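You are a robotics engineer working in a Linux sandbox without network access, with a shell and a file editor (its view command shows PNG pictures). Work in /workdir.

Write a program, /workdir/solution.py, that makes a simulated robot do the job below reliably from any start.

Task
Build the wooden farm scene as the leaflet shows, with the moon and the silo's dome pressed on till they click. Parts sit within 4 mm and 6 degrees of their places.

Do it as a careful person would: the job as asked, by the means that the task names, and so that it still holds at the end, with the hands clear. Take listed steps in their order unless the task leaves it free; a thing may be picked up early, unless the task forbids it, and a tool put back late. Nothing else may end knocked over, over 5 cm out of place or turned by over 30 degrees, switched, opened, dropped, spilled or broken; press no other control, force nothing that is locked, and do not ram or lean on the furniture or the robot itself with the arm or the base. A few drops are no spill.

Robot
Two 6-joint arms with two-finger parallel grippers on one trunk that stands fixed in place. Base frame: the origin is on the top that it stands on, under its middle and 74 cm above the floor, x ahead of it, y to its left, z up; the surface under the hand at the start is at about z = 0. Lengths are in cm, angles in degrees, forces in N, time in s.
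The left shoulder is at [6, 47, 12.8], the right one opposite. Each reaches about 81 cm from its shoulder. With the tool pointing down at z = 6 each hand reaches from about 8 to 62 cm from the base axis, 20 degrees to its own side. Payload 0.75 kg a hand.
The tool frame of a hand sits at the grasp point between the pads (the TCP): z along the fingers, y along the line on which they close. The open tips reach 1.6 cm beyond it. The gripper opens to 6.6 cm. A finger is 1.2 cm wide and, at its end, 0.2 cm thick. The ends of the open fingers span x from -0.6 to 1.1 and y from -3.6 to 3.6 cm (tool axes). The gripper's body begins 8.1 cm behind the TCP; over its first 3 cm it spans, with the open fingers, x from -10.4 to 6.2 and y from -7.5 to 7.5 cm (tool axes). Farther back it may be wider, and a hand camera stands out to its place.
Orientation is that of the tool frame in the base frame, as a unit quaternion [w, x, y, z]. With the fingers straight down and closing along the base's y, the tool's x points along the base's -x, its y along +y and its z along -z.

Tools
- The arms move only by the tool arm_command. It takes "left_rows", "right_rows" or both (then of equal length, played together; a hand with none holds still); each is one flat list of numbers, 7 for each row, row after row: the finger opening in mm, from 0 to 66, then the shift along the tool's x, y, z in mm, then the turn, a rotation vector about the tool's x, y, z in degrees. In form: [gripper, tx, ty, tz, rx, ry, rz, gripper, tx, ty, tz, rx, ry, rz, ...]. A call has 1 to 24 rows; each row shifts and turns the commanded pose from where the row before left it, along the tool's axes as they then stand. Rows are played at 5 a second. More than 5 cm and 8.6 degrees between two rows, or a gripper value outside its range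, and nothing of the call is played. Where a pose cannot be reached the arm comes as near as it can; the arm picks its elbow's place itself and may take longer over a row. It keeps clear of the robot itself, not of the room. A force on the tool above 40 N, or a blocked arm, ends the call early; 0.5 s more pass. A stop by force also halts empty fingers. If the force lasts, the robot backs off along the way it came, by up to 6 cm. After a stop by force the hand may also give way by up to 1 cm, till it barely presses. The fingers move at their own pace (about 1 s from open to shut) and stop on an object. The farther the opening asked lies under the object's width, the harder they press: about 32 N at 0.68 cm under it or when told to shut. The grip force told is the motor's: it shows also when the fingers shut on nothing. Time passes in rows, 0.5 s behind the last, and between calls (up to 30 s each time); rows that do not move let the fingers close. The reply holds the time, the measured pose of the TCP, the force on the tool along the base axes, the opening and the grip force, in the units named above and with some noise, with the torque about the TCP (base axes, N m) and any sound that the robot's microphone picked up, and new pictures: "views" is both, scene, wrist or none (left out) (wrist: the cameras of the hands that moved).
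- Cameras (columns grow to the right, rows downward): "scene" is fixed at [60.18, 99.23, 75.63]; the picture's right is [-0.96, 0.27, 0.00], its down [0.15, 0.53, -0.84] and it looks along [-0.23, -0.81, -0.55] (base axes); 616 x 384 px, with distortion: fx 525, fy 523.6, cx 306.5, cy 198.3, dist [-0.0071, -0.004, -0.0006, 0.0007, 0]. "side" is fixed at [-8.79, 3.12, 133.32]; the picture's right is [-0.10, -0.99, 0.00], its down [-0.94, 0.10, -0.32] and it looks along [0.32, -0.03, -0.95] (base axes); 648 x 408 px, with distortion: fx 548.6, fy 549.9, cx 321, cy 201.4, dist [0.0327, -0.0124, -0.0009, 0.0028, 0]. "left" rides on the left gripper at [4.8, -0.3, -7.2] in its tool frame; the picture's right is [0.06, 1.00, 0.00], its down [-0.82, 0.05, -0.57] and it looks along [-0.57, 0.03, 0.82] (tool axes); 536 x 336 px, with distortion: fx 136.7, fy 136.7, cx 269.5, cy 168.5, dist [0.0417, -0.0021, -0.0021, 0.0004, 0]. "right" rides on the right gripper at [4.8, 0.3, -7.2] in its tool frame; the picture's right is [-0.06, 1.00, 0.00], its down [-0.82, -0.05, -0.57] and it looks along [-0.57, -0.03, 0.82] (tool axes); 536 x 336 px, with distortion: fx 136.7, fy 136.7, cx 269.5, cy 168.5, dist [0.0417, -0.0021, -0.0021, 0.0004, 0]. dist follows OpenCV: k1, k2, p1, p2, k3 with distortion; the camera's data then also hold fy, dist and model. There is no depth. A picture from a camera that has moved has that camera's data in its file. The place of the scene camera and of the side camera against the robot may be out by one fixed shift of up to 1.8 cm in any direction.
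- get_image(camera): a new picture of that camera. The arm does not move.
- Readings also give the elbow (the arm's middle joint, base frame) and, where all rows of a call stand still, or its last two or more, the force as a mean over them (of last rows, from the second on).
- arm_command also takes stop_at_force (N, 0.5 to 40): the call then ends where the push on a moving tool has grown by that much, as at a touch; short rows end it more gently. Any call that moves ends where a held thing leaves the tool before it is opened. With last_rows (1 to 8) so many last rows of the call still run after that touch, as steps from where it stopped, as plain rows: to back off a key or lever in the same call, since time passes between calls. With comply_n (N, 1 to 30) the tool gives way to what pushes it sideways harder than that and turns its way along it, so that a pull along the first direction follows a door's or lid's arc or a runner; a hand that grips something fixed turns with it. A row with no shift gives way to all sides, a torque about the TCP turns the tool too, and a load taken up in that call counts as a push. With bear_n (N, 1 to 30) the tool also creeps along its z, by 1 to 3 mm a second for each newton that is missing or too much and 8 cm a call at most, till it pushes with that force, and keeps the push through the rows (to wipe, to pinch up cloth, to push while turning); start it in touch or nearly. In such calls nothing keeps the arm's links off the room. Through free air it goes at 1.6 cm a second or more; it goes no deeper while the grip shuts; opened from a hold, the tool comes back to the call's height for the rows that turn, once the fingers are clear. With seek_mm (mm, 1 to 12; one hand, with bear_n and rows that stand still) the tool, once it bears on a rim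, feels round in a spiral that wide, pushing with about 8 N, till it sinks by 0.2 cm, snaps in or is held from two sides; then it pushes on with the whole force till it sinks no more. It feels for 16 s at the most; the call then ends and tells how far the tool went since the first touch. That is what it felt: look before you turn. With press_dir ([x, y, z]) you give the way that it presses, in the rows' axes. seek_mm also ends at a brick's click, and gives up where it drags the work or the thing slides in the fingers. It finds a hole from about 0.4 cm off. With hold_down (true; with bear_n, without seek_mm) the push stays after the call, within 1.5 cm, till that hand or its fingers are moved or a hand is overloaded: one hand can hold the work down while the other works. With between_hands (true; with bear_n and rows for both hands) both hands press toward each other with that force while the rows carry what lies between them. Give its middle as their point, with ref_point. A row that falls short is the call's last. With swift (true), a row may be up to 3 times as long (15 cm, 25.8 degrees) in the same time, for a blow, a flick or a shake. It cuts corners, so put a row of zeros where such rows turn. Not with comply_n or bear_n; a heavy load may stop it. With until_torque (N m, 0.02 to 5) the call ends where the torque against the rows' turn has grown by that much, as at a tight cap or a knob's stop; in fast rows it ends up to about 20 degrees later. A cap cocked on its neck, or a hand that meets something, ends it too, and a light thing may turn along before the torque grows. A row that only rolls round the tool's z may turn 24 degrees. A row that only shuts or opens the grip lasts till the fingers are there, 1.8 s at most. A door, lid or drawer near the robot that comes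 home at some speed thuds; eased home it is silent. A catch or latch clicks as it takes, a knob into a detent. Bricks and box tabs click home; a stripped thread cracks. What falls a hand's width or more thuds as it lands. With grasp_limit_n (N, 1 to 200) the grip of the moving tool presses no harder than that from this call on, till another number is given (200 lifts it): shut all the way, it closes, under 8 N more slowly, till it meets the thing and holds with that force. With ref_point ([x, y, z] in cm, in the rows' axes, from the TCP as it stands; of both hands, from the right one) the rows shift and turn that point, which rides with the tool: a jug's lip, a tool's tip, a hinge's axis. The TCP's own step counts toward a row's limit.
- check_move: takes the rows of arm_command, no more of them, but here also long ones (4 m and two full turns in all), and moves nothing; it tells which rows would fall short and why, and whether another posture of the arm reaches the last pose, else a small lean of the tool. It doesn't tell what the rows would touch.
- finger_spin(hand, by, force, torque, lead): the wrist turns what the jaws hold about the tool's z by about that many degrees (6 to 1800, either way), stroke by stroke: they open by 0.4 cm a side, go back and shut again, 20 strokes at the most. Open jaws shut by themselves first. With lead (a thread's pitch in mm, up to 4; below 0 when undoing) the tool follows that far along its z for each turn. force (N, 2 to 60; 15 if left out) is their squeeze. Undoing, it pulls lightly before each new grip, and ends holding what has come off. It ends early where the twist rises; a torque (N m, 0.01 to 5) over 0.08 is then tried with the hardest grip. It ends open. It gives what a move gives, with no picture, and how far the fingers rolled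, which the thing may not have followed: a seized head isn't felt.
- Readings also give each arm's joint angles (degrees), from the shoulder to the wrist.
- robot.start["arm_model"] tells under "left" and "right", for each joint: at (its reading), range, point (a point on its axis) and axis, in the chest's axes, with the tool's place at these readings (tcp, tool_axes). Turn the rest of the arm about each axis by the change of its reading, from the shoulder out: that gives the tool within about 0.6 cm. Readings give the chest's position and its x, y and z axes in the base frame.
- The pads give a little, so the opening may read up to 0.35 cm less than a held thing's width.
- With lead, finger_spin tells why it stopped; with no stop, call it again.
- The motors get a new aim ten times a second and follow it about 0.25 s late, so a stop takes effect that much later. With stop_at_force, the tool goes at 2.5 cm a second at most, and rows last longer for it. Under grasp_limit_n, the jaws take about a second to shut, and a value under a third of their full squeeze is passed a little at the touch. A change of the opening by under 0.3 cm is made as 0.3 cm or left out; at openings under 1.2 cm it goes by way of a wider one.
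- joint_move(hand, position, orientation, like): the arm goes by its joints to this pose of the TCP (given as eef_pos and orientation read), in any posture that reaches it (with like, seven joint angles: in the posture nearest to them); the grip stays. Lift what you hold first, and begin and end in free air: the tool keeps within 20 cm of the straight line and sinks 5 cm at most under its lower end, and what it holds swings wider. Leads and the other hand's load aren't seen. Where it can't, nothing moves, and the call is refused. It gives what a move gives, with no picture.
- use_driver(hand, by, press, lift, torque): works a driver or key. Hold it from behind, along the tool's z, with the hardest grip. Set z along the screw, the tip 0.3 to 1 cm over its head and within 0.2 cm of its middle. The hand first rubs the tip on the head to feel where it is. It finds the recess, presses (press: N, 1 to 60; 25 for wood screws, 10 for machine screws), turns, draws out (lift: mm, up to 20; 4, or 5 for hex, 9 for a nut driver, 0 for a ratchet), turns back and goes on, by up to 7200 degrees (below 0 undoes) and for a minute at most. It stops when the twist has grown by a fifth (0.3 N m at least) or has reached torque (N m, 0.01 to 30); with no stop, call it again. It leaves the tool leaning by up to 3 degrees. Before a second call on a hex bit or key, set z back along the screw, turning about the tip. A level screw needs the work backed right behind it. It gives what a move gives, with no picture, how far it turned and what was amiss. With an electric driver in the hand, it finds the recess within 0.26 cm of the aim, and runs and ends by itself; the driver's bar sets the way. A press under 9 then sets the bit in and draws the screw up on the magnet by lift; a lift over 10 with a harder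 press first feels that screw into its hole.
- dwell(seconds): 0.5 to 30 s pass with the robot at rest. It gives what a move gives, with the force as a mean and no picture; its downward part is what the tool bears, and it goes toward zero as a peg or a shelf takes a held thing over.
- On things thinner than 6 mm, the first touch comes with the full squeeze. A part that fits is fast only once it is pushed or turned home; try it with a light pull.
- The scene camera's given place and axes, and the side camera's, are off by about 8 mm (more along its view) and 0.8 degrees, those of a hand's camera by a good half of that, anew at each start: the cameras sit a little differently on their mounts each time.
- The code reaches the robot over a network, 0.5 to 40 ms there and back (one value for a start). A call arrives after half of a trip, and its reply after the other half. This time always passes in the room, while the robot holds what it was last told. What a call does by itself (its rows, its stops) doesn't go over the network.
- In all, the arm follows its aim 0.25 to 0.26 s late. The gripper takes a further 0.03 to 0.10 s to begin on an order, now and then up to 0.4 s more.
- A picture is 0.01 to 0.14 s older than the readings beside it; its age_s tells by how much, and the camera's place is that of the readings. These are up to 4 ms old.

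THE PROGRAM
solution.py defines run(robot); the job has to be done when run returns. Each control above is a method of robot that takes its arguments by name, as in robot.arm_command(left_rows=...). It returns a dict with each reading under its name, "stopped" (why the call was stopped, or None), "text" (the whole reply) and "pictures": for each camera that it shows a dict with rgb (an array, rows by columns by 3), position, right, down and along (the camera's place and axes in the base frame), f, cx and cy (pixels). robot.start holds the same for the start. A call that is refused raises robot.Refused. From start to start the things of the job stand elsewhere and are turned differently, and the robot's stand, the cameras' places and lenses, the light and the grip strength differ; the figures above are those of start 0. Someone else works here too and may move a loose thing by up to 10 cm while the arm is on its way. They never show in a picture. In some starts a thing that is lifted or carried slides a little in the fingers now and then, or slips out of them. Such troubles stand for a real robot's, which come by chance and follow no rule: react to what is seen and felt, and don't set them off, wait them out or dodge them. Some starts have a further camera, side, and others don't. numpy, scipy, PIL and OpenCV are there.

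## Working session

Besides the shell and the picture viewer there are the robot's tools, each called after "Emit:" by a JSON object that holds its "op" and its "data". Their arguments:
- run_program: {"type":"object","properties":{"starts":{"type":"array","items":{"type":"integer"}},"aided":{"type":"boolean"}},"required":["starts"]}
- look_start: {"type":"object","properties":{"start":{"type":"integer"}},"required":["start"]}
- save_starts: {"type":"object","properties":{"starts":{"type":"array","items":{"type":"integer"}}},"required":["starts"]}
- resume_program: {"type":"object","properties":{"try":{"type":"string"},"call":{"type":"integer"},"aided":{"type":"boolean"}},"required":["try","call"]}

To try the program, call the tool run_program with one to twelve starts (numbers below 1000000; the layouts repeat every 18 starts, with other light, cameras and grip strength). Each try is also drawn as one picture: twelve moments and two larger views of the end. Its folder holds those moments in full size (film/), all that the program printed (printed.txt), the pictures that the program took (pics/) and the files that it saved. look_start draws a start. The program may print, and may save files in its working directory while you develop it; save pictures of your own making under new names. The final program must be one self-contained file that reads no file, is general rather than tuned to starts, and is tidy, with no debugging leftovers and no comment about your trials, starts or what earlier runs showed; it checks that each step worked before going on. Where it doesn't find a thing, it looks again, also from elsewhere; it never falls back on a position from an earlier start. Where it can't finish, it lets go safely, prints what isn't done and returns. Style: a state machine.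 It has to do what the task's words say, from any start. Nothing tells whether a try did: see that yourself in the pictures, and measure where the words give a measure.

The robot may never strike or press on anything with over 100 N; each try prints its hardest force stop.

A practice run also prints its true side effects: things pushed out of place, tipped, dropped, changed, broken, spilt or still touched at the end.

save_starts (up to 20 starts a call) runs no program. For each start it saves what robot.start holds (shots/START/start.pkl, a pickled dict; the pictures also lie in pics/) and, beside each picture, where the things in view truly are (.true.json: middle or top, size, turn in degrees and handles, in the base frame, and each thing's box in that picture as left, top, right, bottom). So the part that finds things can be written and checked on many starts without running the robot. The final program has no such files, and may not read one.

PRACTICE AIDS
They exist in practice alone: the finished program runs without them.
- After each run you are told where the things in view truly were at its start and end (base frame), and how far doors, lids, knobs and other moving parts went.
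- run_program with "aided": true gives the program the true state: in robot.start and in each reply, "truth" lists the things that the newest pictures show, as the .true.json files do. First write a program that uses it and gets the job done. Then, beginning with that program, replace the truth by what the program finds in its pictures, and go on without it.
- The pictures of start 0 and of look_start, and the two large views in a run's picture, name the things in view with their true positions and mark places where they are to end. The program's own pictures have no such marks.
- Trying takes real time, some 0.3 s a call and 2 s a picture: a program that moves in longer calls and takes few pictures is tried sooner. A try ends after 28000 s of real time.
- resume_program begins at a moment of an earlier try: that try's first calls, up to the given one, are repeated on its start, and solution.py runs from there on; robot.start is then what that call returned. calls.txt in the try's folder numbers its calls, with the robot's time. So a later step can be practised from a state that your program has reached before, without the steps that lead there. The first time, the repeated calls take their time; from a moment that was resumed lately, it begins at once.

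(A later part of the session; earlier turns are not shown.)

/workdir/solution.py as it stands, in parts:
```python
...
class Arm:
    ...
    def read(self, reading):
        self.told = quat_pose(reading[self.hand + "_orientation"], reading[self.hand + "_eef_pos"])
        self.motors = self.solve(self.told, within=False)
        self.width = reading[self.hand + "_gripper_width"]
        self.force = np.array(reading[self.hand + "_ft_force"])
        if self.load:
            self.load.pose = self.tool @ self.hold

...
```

View /workdir/dev/o.png

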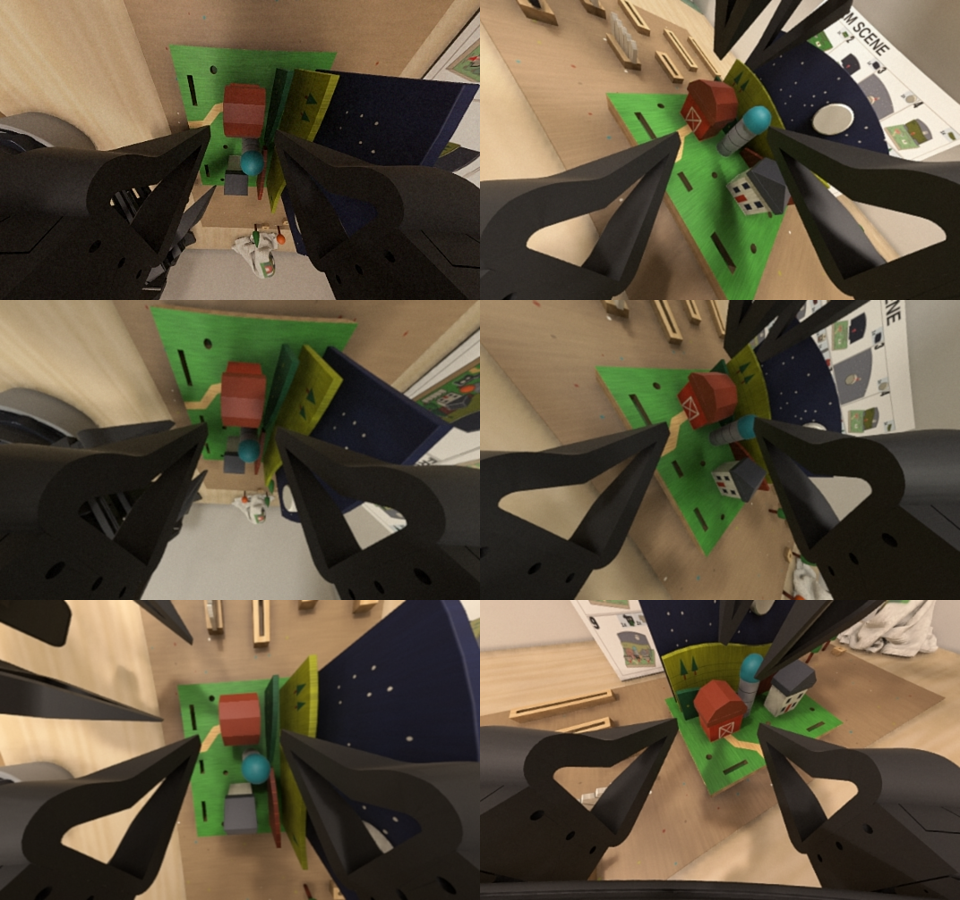

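```bash
cd /workdir; sed -n 1,470p solution.py
```

```text
"""Builds the wooden farm scene. Lengths are in cm; poses are 4 x 4 matrices."""
import contextlib
import functools
import itertools
from collections import Counter, namedtuple
from enum import Enum

import cv2
import numpy as np
from scipy.optimize import least_squares
from scipy.sparse.csgraph import dijkstra
from scipy.spatial import ConvexHull

HANDS = ("left", "right")
OTHER = {"left": "right", "right": "left"}
EX, EY, EZ = np.eye(3)
DEG = np.pi / 180


# ---------------------------------------------------------------- poses

def rot(vector):
    return cv2.Rodrigues(np.array(vector, float))[0]


def rotvec(R):
    v = np.array([R[2, 1] - R[1, 2], R[0, 2] - R[2, 0], R[1, 0] - R[0, 1]]) / 2
    sin, cos = norm(v), (R[0, 0] + R[1, 1] + R[2, 2] - 1) / 2
    if sin > 1e-6:
        return v * np.arctan2(sin, cos) / sin
    return v if cos > 0 else cv2.Rodrigues(np.array(R[:3, :3]))[0].ravel()


def pose(R=None, p=(0, 0, 0)):
    T = np.eye(4)
    if R is not None:
        T[:3, :3] = R[:3, :3]
    T[:3, 3] = p
    return T


def shift(x=0, y=0, z=0):
    return pose(p=(x, y, z))


def turn(axis, degrees):
    return pose(rot(np.asarray(axis) * degrees * DEG))


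def inv(T):
    return pose(T[:3, :3].T, -T[:3, :3].T @ T[:3, 3])


def apply(T, points):
    return np.asarray(points) @ T[:3, :3].T + T[:3, 3]


def nudge(T, d):
    """T shifted by d[:3] and turned about its own origin by d[3:], in the outer axes."""
    return pose(rot(d[3:]) @ T[:3, :3], T[:3, 3] + d[:3])


def gap(A, B):
    """The d for which nudge(B, d) is A."""
    return np.concatenate([A[:3, 3] - B[:3, 3], rotvec(A[:3, :3] @ B[:3, :3].T)])


def norm(v):
    v = np.asarray(v, float)
    return np.sqrt((v * v).sum(-1))


def unit(v):
    return np.asarray(v) / (norm(v)[..., None] + 1e-12)


def yaw_of(T):
    return np.arctan2(T[1, 0] - T[0, 1], T[0, 0] + T[1, 1]) / DEG


def tilt_of(T):
    return np.arccos(np.clip(T[2, 2], -1, 1)) / DEG


def level(T, height):
    return shift(*T[:2, 3], height) @ turn(EZ, yaw_of(T))


def wrap(degrees, period=360):
    return (degrees + period / 2) % period - period / 2


def quat_pose(q, p):
    w, x, y, z = unit(q)
    return pose(np.array([[1 - 2 * (y * y + z * z), 2 * (x * y - w * z), 2 * (x * z + w * y)],
                          [2 * (x * y + w * z), 1 - 2 * (x * x + z * z), 2 * (y * z - w * x)],
                          [2 * (x * z - w * y), 2 * (y * z + w * x), 1 - 2 * (x * x + y * y)]]), p)


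# ---------------------------------------------------------------- shapes

class Solid:
    """A convex body, used to find what is hidden and what would collide."""

    def __init__(self, corners):
        hull = ConvexHull(corners)
        planes = np.unique(hull.equations.round(5), axis=0)
        self.corners = np.asarray(corners, float)[hull.vertices]
        self.normals, self.offsets = planes[:, :3], planes[:, 3]
        self.low, self.high = self.corners.min(0), self.corners.max(0)
        self.centre = (self.low + self.high) / 2
        self.radius = norm(self.corners - self.centre).max()
        skin, pitch = [self.corners], np.clip(self.radius / 12, 0.35, 1.5)
        for face, k in itertools.product(range(len(hull.simplices)), range(3)):
            if face < hull.neighbors[face, k] and hull.equations[face, :3] @ hull.equations[hull.neighbors[face, k], :3] < 0.999:
                a, b = hull.points[np.delete(hull.simplices[face], k)]
                skin.append(np.linspace(a, b, int(norm(b - a) / pitch) + 2))
        skin = np.vstack(skin)
        self.skin = skin[np.unique((skin / (0.8 * pitch)).round(), axis=0, return_index=True)[1]]

    def distance(self, points):
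        beyond = norm(np.maximum(np.maximum(self.low - points, points - self.high), 0))
        facing = (points @ self.normals.T + self.offsets).max(1)
        return np.where(beyond > 0, np.maximum(beyond, facing), facing)

    def nearest(self, points, enough):
        """The least distance of these points, where it is under enough."""
        beyond = norm(np.maximum(np.maximum(self.low - points, points - self.high), 0))
        points = points[beyond <= max(enough, 0)]
        return self.distance(points).min() if len(points) else enough

    def entry(self, eye, rays, grow=0.0):
        """The share of each ray after which it enters the body; inf where it misses."""
        first = np.full(len(rays), np.inf)
        to = self.centre - eye
        near = np.flatnonzero(to @ to - (rays @ to) ** 2 / (rays * rays).sum(1) < (self.radius + 2 * grow + 0.1) ** 2)
        if len(near):
            rate = rays[near] @ self.normals.T + 1e-12
            t = (grow - self.normals @ eye - self.offsets) / rate
            enter = np.where(rate < 0, t, 0).max(1).clip(0)
            leave = np.where(rate > 0, t, np.inf).min(1)
            first[near] = np.where(enter < leave, enter, np.inf)
        return first


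class Shape:
    """A rigid thing: convex solids, and the edges that a camera can see on it."""

    def __init__(self):
        self.solids, self.edges, self.faces, self.paints = [], [], [], set()

    def loft(self, rings, colour, frame=np.eye(4), top=None):
        """Adds a body through rings of points, anticlockwise about the way in which they are stacked."""
        rings = apply(frame, np.asarray(rings, float))
        levels, n = rings.shape[:2]
        points = rings.reshape(-1, 3)
        faces = [list(range(n))[::-1], list(range((levels - 1) * n, levels * n))]
        faces += [[k * n + i, k * n + (i + 1) % n, (k + 1) * n + (i + 1) % n, (k + 1) * n + i]
                  for k in range(levels - 1) for i in range(n)]
        sides = {}
        for number, face in enumerate(faces):
            corners = points[face]
            normal = unit(np.cross(corners, np.roll(corners, -1, 0)).sum(0))
            paint = top if number == 1 and top else colour
            self.faces.append((corners, normal, paint, len(self.solids)))
            for a, b in zip(face, face[1:] + face[:1]):
                sides[a, b] = normal, paint
        self.edges += [(points[a], points[b], *sides[a, b], *sides[b, a], len(self.solids)) for a, b in sides if a < b]
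        self.solids.append(Solid(points))
        return self

    def box(self, width, depth, foot, head, colour, at=(0, 0), top=None):
        return self.loft([[(*p, z) for p in rectangle(*at, width, depth)] for z in (foot, head)], colour, top=top)

    def slab(self, outline, depth, colour):
        """Adds a board whose front shows this anticlockwise outline in x and z."""
        return self.loft([[(x, y, z) for x, z in outline] for y in (depth / 2, -depth / 2)], colour)

    def lathe(self, profile, colour, frame=np.eye(4), sides=24):
        return self.loft([[(*p, z) for p in circle(0, 0, r, sides)] for r, z in profile], colour, frame)

    def paint(self, outline, frame, colour, ground, solid=0):
        """Adds a flat patch of colour, with an anticlockwise outline in the x and y of frame."""
        points = apply(frame, [(*p, 0) for p in outline])
        self.paints.add(colour)
        self.edges += [(a, b, frame[:3, 2], colour, frame[:3, 2], ground, solid)
                       for a, b in zip(points, np.roll(points, -1, 0))]
        return self

    def join(self, other, frame):
        R = frame[:3, :3]
        self.edges += [(*apply(frame, [a, b]), R @ n1, c1, R @ n2, c2, owner + len(self.solids))
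                       for a, b, n1, c1, n2, c2, owner in other.edges]
        self.solids += [Solid(apply(frame, solid.corners)) for solid in other.solids]
        return self

    def done(self, pitch=0.15):
        """Spreads sample points along the edges, leaving out the seams between solids."""
        a, b, n1, c1, n2, c2, owner = (np.array(column) for column in zip(*self.edges))
        count = np.maximum(1, (norm(b - a) / pitch).astype(int))
        edge = np.repeat(np.arange(len(a)), count)
        share = np.concatenate([(np.arange(n) + 0.5) / n for n in count])
        points, along = a[edge] + (b - a)[edge] * share[:, None], unit(b - a)[edge]
        inward = np.stack([np.cross(n1[edge], along), np.cross(along, n2[edge])], 1)
        normals = np.stack([n1, n2], 1)[edge]
        keep = np.ones(len(points), bool)
        for (number, solid), side in itertools.product(enumerate(self.solids), (0, 1)):
            onward = points - 0.02 * inward[:, side] - 0.02 * normals[:, side]
            keep &= (owner[edge] == number) | (solid.distance(onward) > 0)
        self.points, self.along, self.inward, self.normals = points[keep], along[keep], inward[keep], normals[keep]
        edge = edge[keep]
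        self.length, self.owner, self.colours = (norm(b - a) / count)[edge], owner[edge], np.stack([c1, c2], 1)[edge]
        self.marked = (((n1 * n2).sum(1) < 0.8) | (c1 != c2))[edge]
        self.corners = np.vstack([solid.corners for solid in self.solids])
        self.centre = (self.corners.min(0) + self.corners.max(0)) / 2
        self.radius = norm(self.corners - self.centre).max()
        return self


def rectangle(x, y, width, depth):
    return [(x + i * width / 2, y + j * depth / 2) for i, j in ((-1, -1), (1, -1), (1, 1), (-1, 1))]


def circle(x, y, radius, sides=24):
    radius *= 1 + (np.pi / sides) ** 2 / 4
    return [(x + radius * np.cos(a), y + radius * np.sin(a)) for a in np.arange(sides) * 2 * np.pi / sides]


class Body:
    play = 0.1, 0.1, 0.1, 0.5, 0.5, 3

    def __init__(self, shape, place=None):
        self.shape, self.pose = shape, place

    @property
    def centre(self):
        return apply(self.pose, self.shape.centre)


# ---------------------------------------------------------------- the kit
# In a part's own axes x runs to the right, y to the back and z up from its lowest point.

MAT, DECK, BOARD, TAB, HOLE = 0.6, 3.2, 0.6, 1.2, 1.33
SLOTS = {"sky": (0, 7.8, 12), "wide hill": (0, 5.3, 9.6), "green hill": (-5.5, 3.2, 6), "ploughed hill": (5.5, 3.2, 4.8),
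         "cow": (0, -7.2, 2.2), "left fence": (-7.5, -7.6, 3.6), "right fence": (7.5, -7.6, 3.6)}
RACK = {"sky": (0, 7.5), "wide hill": (0, 0), "green hill": (-6.5, -6.5), "ploughed hill": (6.5, -6.5),
        "cow": (0, -19.5), "left fence": (-6, -13), "right fence": (5, -13)}
HOLES = {"tall fir": (10, 0.6), "left fir": (-10, -4.6), "right fir": (10, -4.6), "autumn tree": (1.2, -3.6)}
PEGS = {"barn": (-6.2, -0.8), "house": (5.2, -1.4), "silo": (-1.2, 0.5)}
CLICKING = "moon", "dome"
# Spots on the doors and windows, spots on the wall beside them, and how the tones of the two differ.
FRONTS = {"house": ([(x, -1.6, z) for x in (-1.15, 1.15) for z in (1.25, 2.85)] + [(0, -1.6, 1)],
                    [(x, -1.6, 2.05) for x in (-1.15, 1.15)] + [(x, -1.6, 3.65) for x in (-1.15, 0, 1.15)] + [(0, -1.6, 2.85)],
                    (-1.0, 0.15, 0)),
          "barn": ([(x, -1.8, 1.42 + slope * x) for x in np.linspace(-1, 1, 7) for slope in (-1.06, 1.06)],
                   [(x, -1.8, z) for x in (-1.9, 1.9) for z in (0.7, 1.5, 2.3, 3.1)], (0.15, -0.4, 0))}
# The end that tells which way up a part is, the height of the peg or hole on it, and by how much at least its tone stands out.
ENDS = {"moon": (turn(EX, 180), 0, (-0.1, 0, 0)), "dome": (turn(EX, 180), 0, (-0.2, 0, 0)),
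        "barn": (shift(z=3.6), 0.4, (0, -0.33, 0)), "house": (shift(z=4), 0.4, (0, 0.05, -0.08)),
        "silo": (shift(z=6), 0.4, (0, 0.07, -0.13))}
# The fingers can hold the plinth between its back edge and the slot of either small hill.
PLINTH_GRIPS, PLINTH_SPAN = [shift(x, 6.36, -0.8) for x in (-4.5, 5.2)], 5.67
MOON_PEG = shift(3.5, -BOARD / 2, 12.25) @ turn(EX, 90)


def front(depth):
    return shift(y=-depth / 2) @ turn(EX, 90)


def plinth_shape():
    """The plinth, with its origin in the middle of its top."""
    shape, top = Shape().box(24, 18.4, MAT - DECK, 0, "wood", top="grass"), np.eye(4)
    for x, y, length in SLOTS.values():
        shape.paint(rectangle(x, y, length + 0.06, BOARD + 0.06), top, "hole", "grass")
    for x, y in HOLES.values():
        shape.paint(circle(x, y, 0.43, 12), top, "hole", "grass")
    shape.paint(rectangle(*PEGS["barn"], 5, 3.6), top, "red", "grass").box(1, 1, 0, 1.1, "wood", PEGS["barn"])
    shape.paint(rectangle(*PEGS["house"], 4.2, 3.2), top, "white", "grass").box(1, 1, 0, 1.1, "wood", PEGS["house"])
    shape.paint(circle(*PEGS["silo"], 1.3), top, "grey", "grass")
    shape.lathe([(0.4, 0), (0.4, 0.95), (0.3, 1.1)], "wood", shift(*PEGS["silo"]), 12)
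    return shape.paint([(-6.62, -2.65), (-5.99, -4.88), (-3.55, -6.83), (-3.31, -9.2), (-2.08, -9.2), (-2.4, -6.22),
                        (-4.94, -4.19), (-5.37, -2.65)], top, "sand", "grass").done()


def rack_shape():
    """The holders on the mat, with the origin on the table under the wide hill's."""
    shape = Shape()
    for name, at in RACK.items():
        shape.box(SLOTS[name][2] + 1.3, 2, MAT, MAT + TAB, "wood", at)
    for at in ((47, 6), (53, 6), (59, 6), (63.5, -0.5)):
        shape.box(2.4, 2.4, MAT, MAT + TAB, "wood", at)
    return shape.done()


def table_things():
    """The mat, and the room to leave for the leaflet, the walls and the kit's bag, in the rack's axes."""
    mat = Shape().box(80, 34, -2, MAT, "mat", (27, -6.6))
    leaflet = Shape().loft([[(x, 13, 0), (x, 30, 0), (x, 28.6, 27)] for x in (1, 53)], "white")
    leaflet.box(10, 120, 0, 80, "white", (97, -20)).box(150, 10, 0, 80, "white", (25, 38))
    leaflet.box(30, 70, 0, 7, "white", (-50, 0)).box(30, 24, 0, 30, "white", (-60, 22))
    bag = Shape().loft([[(*p, z) for p in circle(81, y, r, 10)] for y, r, z in ((-1.5, 11, 0), (-1, 9.5, 4), (1, 5.5, 13))], "grey")
    return mat.done(5), leaflet.done(20), bag.done(20)


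def fixtures():
    """The table, the mast and the room that the robot keeps free round the arms' feet, in the base frame."""
    shapes = [Shape().box(110, 170, -5, 0, "table", (35, 0)), Shape().lathe([(6, 0), (6, 70)], "black", sides=8)]
    half = [(11.1, -5.5), (11.1, 5.5), (6, 10.6), (-6, 10.6)]
    for side in (-47, 47):
        shapes.append(Shape().loft([[(k * x, k * y, z) for k in (1, -1) for x, y in half] for z in (0, 9.4)], "black", shift(6, side)))
    return [(shape.done(50), np.eye(4)) for shape in shapes]


def board_shape(name, colour, width, top, pieces=1):
    shape = Shape().slab(rectangle(0, TAB / 2, SLOTS[name][2], TAB), BOARD, colour)
    cuts = np.linspace(-width / 2, width / 2, pieces + 1)
    for left, right in zip(cuts, cuts[1:]):
        crest = [(x, top(x)) for x in np.linspace(right, left, 12 // pieces + 2)]
        shape.slab([(left, TAB), (right, TAB)] + crest, BOARD, colour)
    return shape


def fence_shape():
    shape = Shape().slab(rectangle(0, TAB / 2, 3.6, TAB), BOARD, "white")
    for x in np.linspace(-2.4, 2.4, 5):
        shape.slab([(x - 0.6, TAB), (x + 0.6, TAB), (x + 0.6, 3.3), (x, 4), (x - 0.6, 3.3)], BOARD, "white")
    return shape


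def cow_shape():
    shape = Shape().slab([(-1.36, TAB), (1.77, TAB), (1.77, 3.65), (1.59, 4.13), (-0.93, 4.13), (-1.48, 3.17)], BOARD, "black")
    shape.slab([(-1.48, 3.17), (-0.93, 4.13), (-1.42, 4.7), (-2.25, 4.33), (-2.5, 3.72)], BOARD, "black")
    for spot in ((-0.62, 2.98, 0.43), (0.68, 3.25, 0.54)):
        shape.paint(circle(*spot, 12), front(BOARD), "white", "black")
    shape.paint(rectangle(0.1, 1.3, 1.9, 2.2), front(BOARD + 0.05), "moss", "black")
    return shape.slab(rectangle(0, TAB / 2, 2.2, TAB), BOARD, "black")


def socket(shape, colour, square):
    """Adds the hole under a part."""
    return shape.paint(rectangle(0, 0, 1.06, 1.06) if square else circle(0, 0, 0.42, 12), turn(EX, 180), "black", colour)


def building_shape(width, depth, height, colour):
    return socket(Shape().box(width, depth, 0, height, colour).box(1, 1, height, height + 0.8, "wood"), colour, True)


def tree_shape(crown, colour):
    return Shape().lathe([(0.33, 0), (0.4, 0.1), (0.4, crown[0][1])], "bark", sides=12).lathe(crown, colour, sides=16)


def fir_shape(height, colour):
    upper = zip((1.14, 1.07, 0.95, 0.83, 0.6, 0.35, 0.06), np.linspace(3.3, height, 7))
    return tree_shape([(0.6, 2), (0.8, 2.3), (1.08, 2.7), *upper], colour)


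def ball(radius, middle, lowest):
    return [(radius * np.cos(a), middle + radius * np.sin(a)) for a in np.arange(lowest, 90, 14) * DEG]


class Part(Body):
    """A piece of the kit.

    seat is its place on the piece that carries it, which it reaches along its own -z over depth.
    It is the same after 1/turns of a full turn.
    pinches are (point, axis, width) for the fingers. If it swivels, it can turn every way between them.
    """

    def __init__(self, name, shape, carrier, seat, depth, turns, pinches):
        super().__init__(shape.done())
        self.name, self.carrier, self.seat, self.depth, self.pinches = name, carrier, seat, depth, pinches
        self.turns = np.array([turn(EZ, 360 * k / turns) for k in range(turns)])
        self.round, self.long, self.swivels = turns > 4, name in SLOTS and shape.radius > 5, name == "autumn tree"
        number = np.argmax([np.prod(solid.high - solid.low) for solid in shape.solids])
        self.bulk = Solid(shape.corners) if name in SLOTS else shape.solids[number]
        self.colour = next(colour for _, _, colour, owner in shape.faces if owner == number)
        self.seated = self.clicked = self.doubtful = False
        self.last_seen, self.false_leads = None, []
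        if name in SLOTS or name in HOLES:
            self.play = 0.15, 0.15, 0.1, 3, 3 if name in HOLES else 0.3, 1

    def lookalikes(self, place):
        """This pose, and the others in which the part would look much the same. A dome that has rolled lies on its shoulder."""
        middle = shift(*self.bulk.centre)
        step = 90 if self.name == "barn" else 180 if self.name in ENDS else 360
        poses = [place @ middle @ turn(EX, tilt) for tilt in range(0, 360, step)]
        if self.name == "dome":
            spot = shift(*poses[0][:3, 3])
            poses += [spot] + [spot @ turn(EZ, yaw) @ turn(EX, 125) for yaw in range(0, 360, 20)]
        return [T @ inv(middle) for T in poses]

    @property
    def goal(self):
        under = self.carrier
        return (under.goal if isinstance(under, Part) and not under.seated else under.pose) @ self.seat

    @property
    def misfit(self):
        """By how many cm and degrees the part is off its place."""
        off = inv(self.goal) @ self.pose
        turned = tilt_of(off) if self.round else min(norm(rotvec(off @ T)) for T in self.turns) / DEG
        return norm(apply(off, self.shape.centre) - self.shape.centre), turned

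    @property
    def perched(self):
        """Whether this is the dome, sitting on its peg and ready to be pressed."""
        x, y, z = apply(inv(self.goal) @ self.pose, self.shape.centre) - self.shape.centre
        return self.name == "dome" and np.hypot(x, y) < 0.35 and z < 0.6

    @property
    def twist(self):
        """By how many degrees the play of a roof, added to that of its building, has turned it on the plinth."""
        return abs(wrap(yaw_of(self.pose) - yaw_of(self.carrier.carrier.pose), 180)) if "roof" in self.name else 0

    @property
    def sits_right(self):
        away, askew = self.misfit
        if self.name in CLICKING:
            return self.clicked and away < 0.8
        return away < 0.4 and (inv(self.goal) @ self.pose)[2, 3] < 0.3 and askew < 5.5 and self.twist < 4


def kit(plinth):
    """The parts in the order of the leaflet."""
    parts = {}

    def add(name, shape, seat, depth, turns, pinches, on=None):
        parts[name] = Part(name, shape, parts[on] if on else plinth, seat, depth, turns, pinches)

    def flat(name, shape, spots, edgewise=(), turns=1):
        add(name, shape, shift(*SLOTS[name][:2], -TAB), TAB, turns, [*edgewise, *(((x, 0, z), EY, BOARD) for x, z in spots)])

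    def across(width, depth, *heights):
        return [((0, 0, z), axis, size) for z in heights for axis, size in ((EX, width), (EY, depth))]

    def tree(name, shape, height, width):
        add(name, shape, shift(*HOLES[name], -HOLE), HOLE, 24, [((0, 0, height), EY, width)])

    sky = board_shape("sky", "navy", 21, lambda x: 15.5 - 2.2 * (x / 10.5) ** 2)
    flat("sky", sky.lathe([(0.4, 0), (0.4, 0.7)], "wood", MOON_PEG, 12), [(0, 13.8), (-2, 13.7), (-4, 13.5), (8.5, 12.5)])
    add("moon", socket(Shape().lathe([(1.7, 0), (1.7, 1.1), (1.64, 1.22)], "cream"), "cream", False), MOON_PEG, 0.7, 24,
        [((0, 0, z), axis, 3.4) for z, axis in ((0.65, EY), (0.85, EY), (0.45, EX))], "sky")
    flat("wide hill", board_shape("wide hill", "lime", 21, lambda x: 8.5 - 0.9 * np.sin(x / 4), 4),
         [(-9.3, 7.9), (-8.7, 7.6), (-9.1, 6.8), (9.2, 6.8), (-1, 7.4)])
    flat("ploughed hill", board_shape("ploughed hill", "soil", 10, lambda x: 5.5 - 2.8 * ((x - 5) / 10) ** 2),
         [(4.2, 4.7), (3.9, 4.4), (4, 3.7), (0.5, 3.7), (-2, 2.8)], [((1.2, 0, 2.6), EZ, 5.2)])
    flat("green hill", board_shape("green hill", "pine", 10, lambda x: 6.1 - 3.2 * ((x + 5) / 10) ** 2),
         [(-4.2, 5.3), (-3.9, 5), (-4, 4.2), (-0.5, 4.2), (2.5, 2.9)], [((-1.2, 0, 2.87), EZ, 5.75)])
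    add("house", building_shape(4.2, 3.2, 4, "white"), shift(*PEGS["house"]), 1.1, 1, across(4.2, 3.2, 2.6))
    add("silo", socket(Shape().lathe([(1.3, 0), (1.3, 6)], "grey").lathe([(0.4, 6), (0.4, 6.7)], "wood", sides=12), "grey", False),
        shift(*PEGS["silo"]), 1.1, 24, [((0, 0, 4.6), EY, 2.6)])
    add("barn", building_shape(5, 3.6, 3.6, "red"), shift(*PEGS["barn"]), 1.1, 1, across(5, 3.6, 2.3))
    add("house roof", Shape().slab([(-2.4, 0), (2.4, 0), (2.4, 0.9), (0, 2.9), (-2.4, 0.9)], 3.6, "slate"),
        shift(z=4), 0.8, 2, [((0, 0, 1.3), EY, 3.6), ((0, 0, 0.5), EX, 4.8)], "house")
    add("dome", socket(Shape().lathe([(1.45, 0)] + ball(1.45, 0.85, 0), "teal"), "teal", False), shift(z=6), 0.7, 24,
        across(2.9, 2.9, 0.7), "silo")
    gambrel = [(-2.8, 0), (2.8, 0), (2.8, 0.9), (1.75, 2.25), (0, 2.9), (-1.75, 2.25), (-2.8, 0.9)]
    add("barn roof", Shape().slab(gambrel, 4, "maroon"), shift(z=3.6), 0.8, 2,
        [((0, 0, 1.4), EY, 4), ((0, 0, 0.5), EX, 5.6)], "barn")
    tree("tall fir", fir_shape(8.8, "pine"), 3.4, 2.25)
    tree("left fir", fir_shape(6.8, "fir"), 3.3, 2.25)
    tree("right fir", fir_shape(6.8, "fir"), 3.3, 2.25)
    tree("autumn tree", tree_shape(ball(1.4, 4, -70), "orange"), 4, 2.8)
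    flat("cow", cow_shape(), [(0.1, 2.9), (-1.8, 3.95)], [((0.18, 0, 1.9), EX, 3.2)])
    for name in ("left fence", "right fence"):
        flat(name, fence_shape(), [(0, 2.6), (2.3, 2.6)], [((x, 0, 2.6), EZ, 2.8) for x in (-2.4, 2.4)] + [((0, 0, 2.2), EX, 6)], 2)
    return parts


# ---------------------------------------------------------------- the arms
```

```bash
cd /workdir; python3 -m pyflakes solution.py 2>/dev/null; python3 - <<'E'
import ast,re,collections
src=open('solution.py').read(); t=ast.parse(src)
names=collections.Counter(re.findall(r'[A-Za-z_][A-Za-z_0-9]*',src))
for n in ast.walk(t):
    if isinstance(n,(ast.FunctionDef,ast.ClassDef)) and names[n.name]+names[n.name.upper()]<2: print('unused',n.name,n.lineno)
    if isinstance(n,ast.Name) and isinstance(n.ctx,ast.Store) and names[n.id]<2: print('unused var',n.id,n.lineno)
    if isinstance(n,ast.Attribute) and isinstance(n.ctx,ast.Store) and names[n.attr]<2: print('unused attr',n.attr,n.lineno)
for f in ast.walk(t):
    if isinstance(f,ast.FunctionDef):
        st={n.id for n in ast.walk(f) if isinstance(n,ast.Name) and isinstance(n.ctx,ast.Store)}|{a.arg for a in f.args.args}
        ld={n.id for n in ast.walk(f) if isinstance(n,ast.Name) and isinstance(n.ctx,ast.Load)}
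        if st-ld-{'_','self'}: print(f.name,st-ld-{'_','self'})
E
grep -n "#" solution.py | sed -n 1,80p | cut -c1-170; grep -n -i "trial\|start [0-9]\|earlier run\|truth\|print(" solution.py
```

```text
unused run 2403
20:# ---------------------------------------------------------------- poses
100:# ---------------------------------------------------------------- shapes
240:# ---------------------------------------------------------------- the kit
241:# In a part's own axes x runs to the right, y to the back and z up from its lowest point.
251:# Spots on the doors and windows, spots on the wall beside them, and how the tones of the two differ.
257:# The end that tells which way up a part is, the height of the peg or hole on it, and by how much at least its tone stands out.
261:# The fingers can hold the plinth between its back edge and the slot of either small hill.
470:# ---------------------------------------------------------------- the arms
599:# ---------------------------------------------------------------- keeping clear
699:# ---------------------------------------------------------------- seeing
701:# Each colour as the mean and the spread of log brightness, log red/green and log blue/green.
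727:# The resemblance from which a part counts as found for want of a better match, and as plainly found.
729:# The pixels within which a fit looks for edges, round by round: by contrast alone, or by colour first.
1150:# ---------------------------------------------------------------- moving and looking
1341:# ---------------------------------------------------------------- choosing grasps
1502:# ---------------------------------------------------------------- what stands where
1697:# ---------------------------------------------------------------- the job
2228:            # A sinking hand strays away from its shoulder.
2240:                    # A board that tips on the rim leans toward its slot.
2380:        print(f"Stopped because {self.trouble}. Not done: {', '.join(part.name for part in self.due) or 'the last look'}.")
```

```bash
cd /workdir; cp solution.py dev/final_056.py; md5sum solution.py; df -h /workdir | tail -1
```

```text
376c65e0c932e143fac0accbd2ae1831  solution.py
/dev/vda        252G  9.1G   73G  12% /
```

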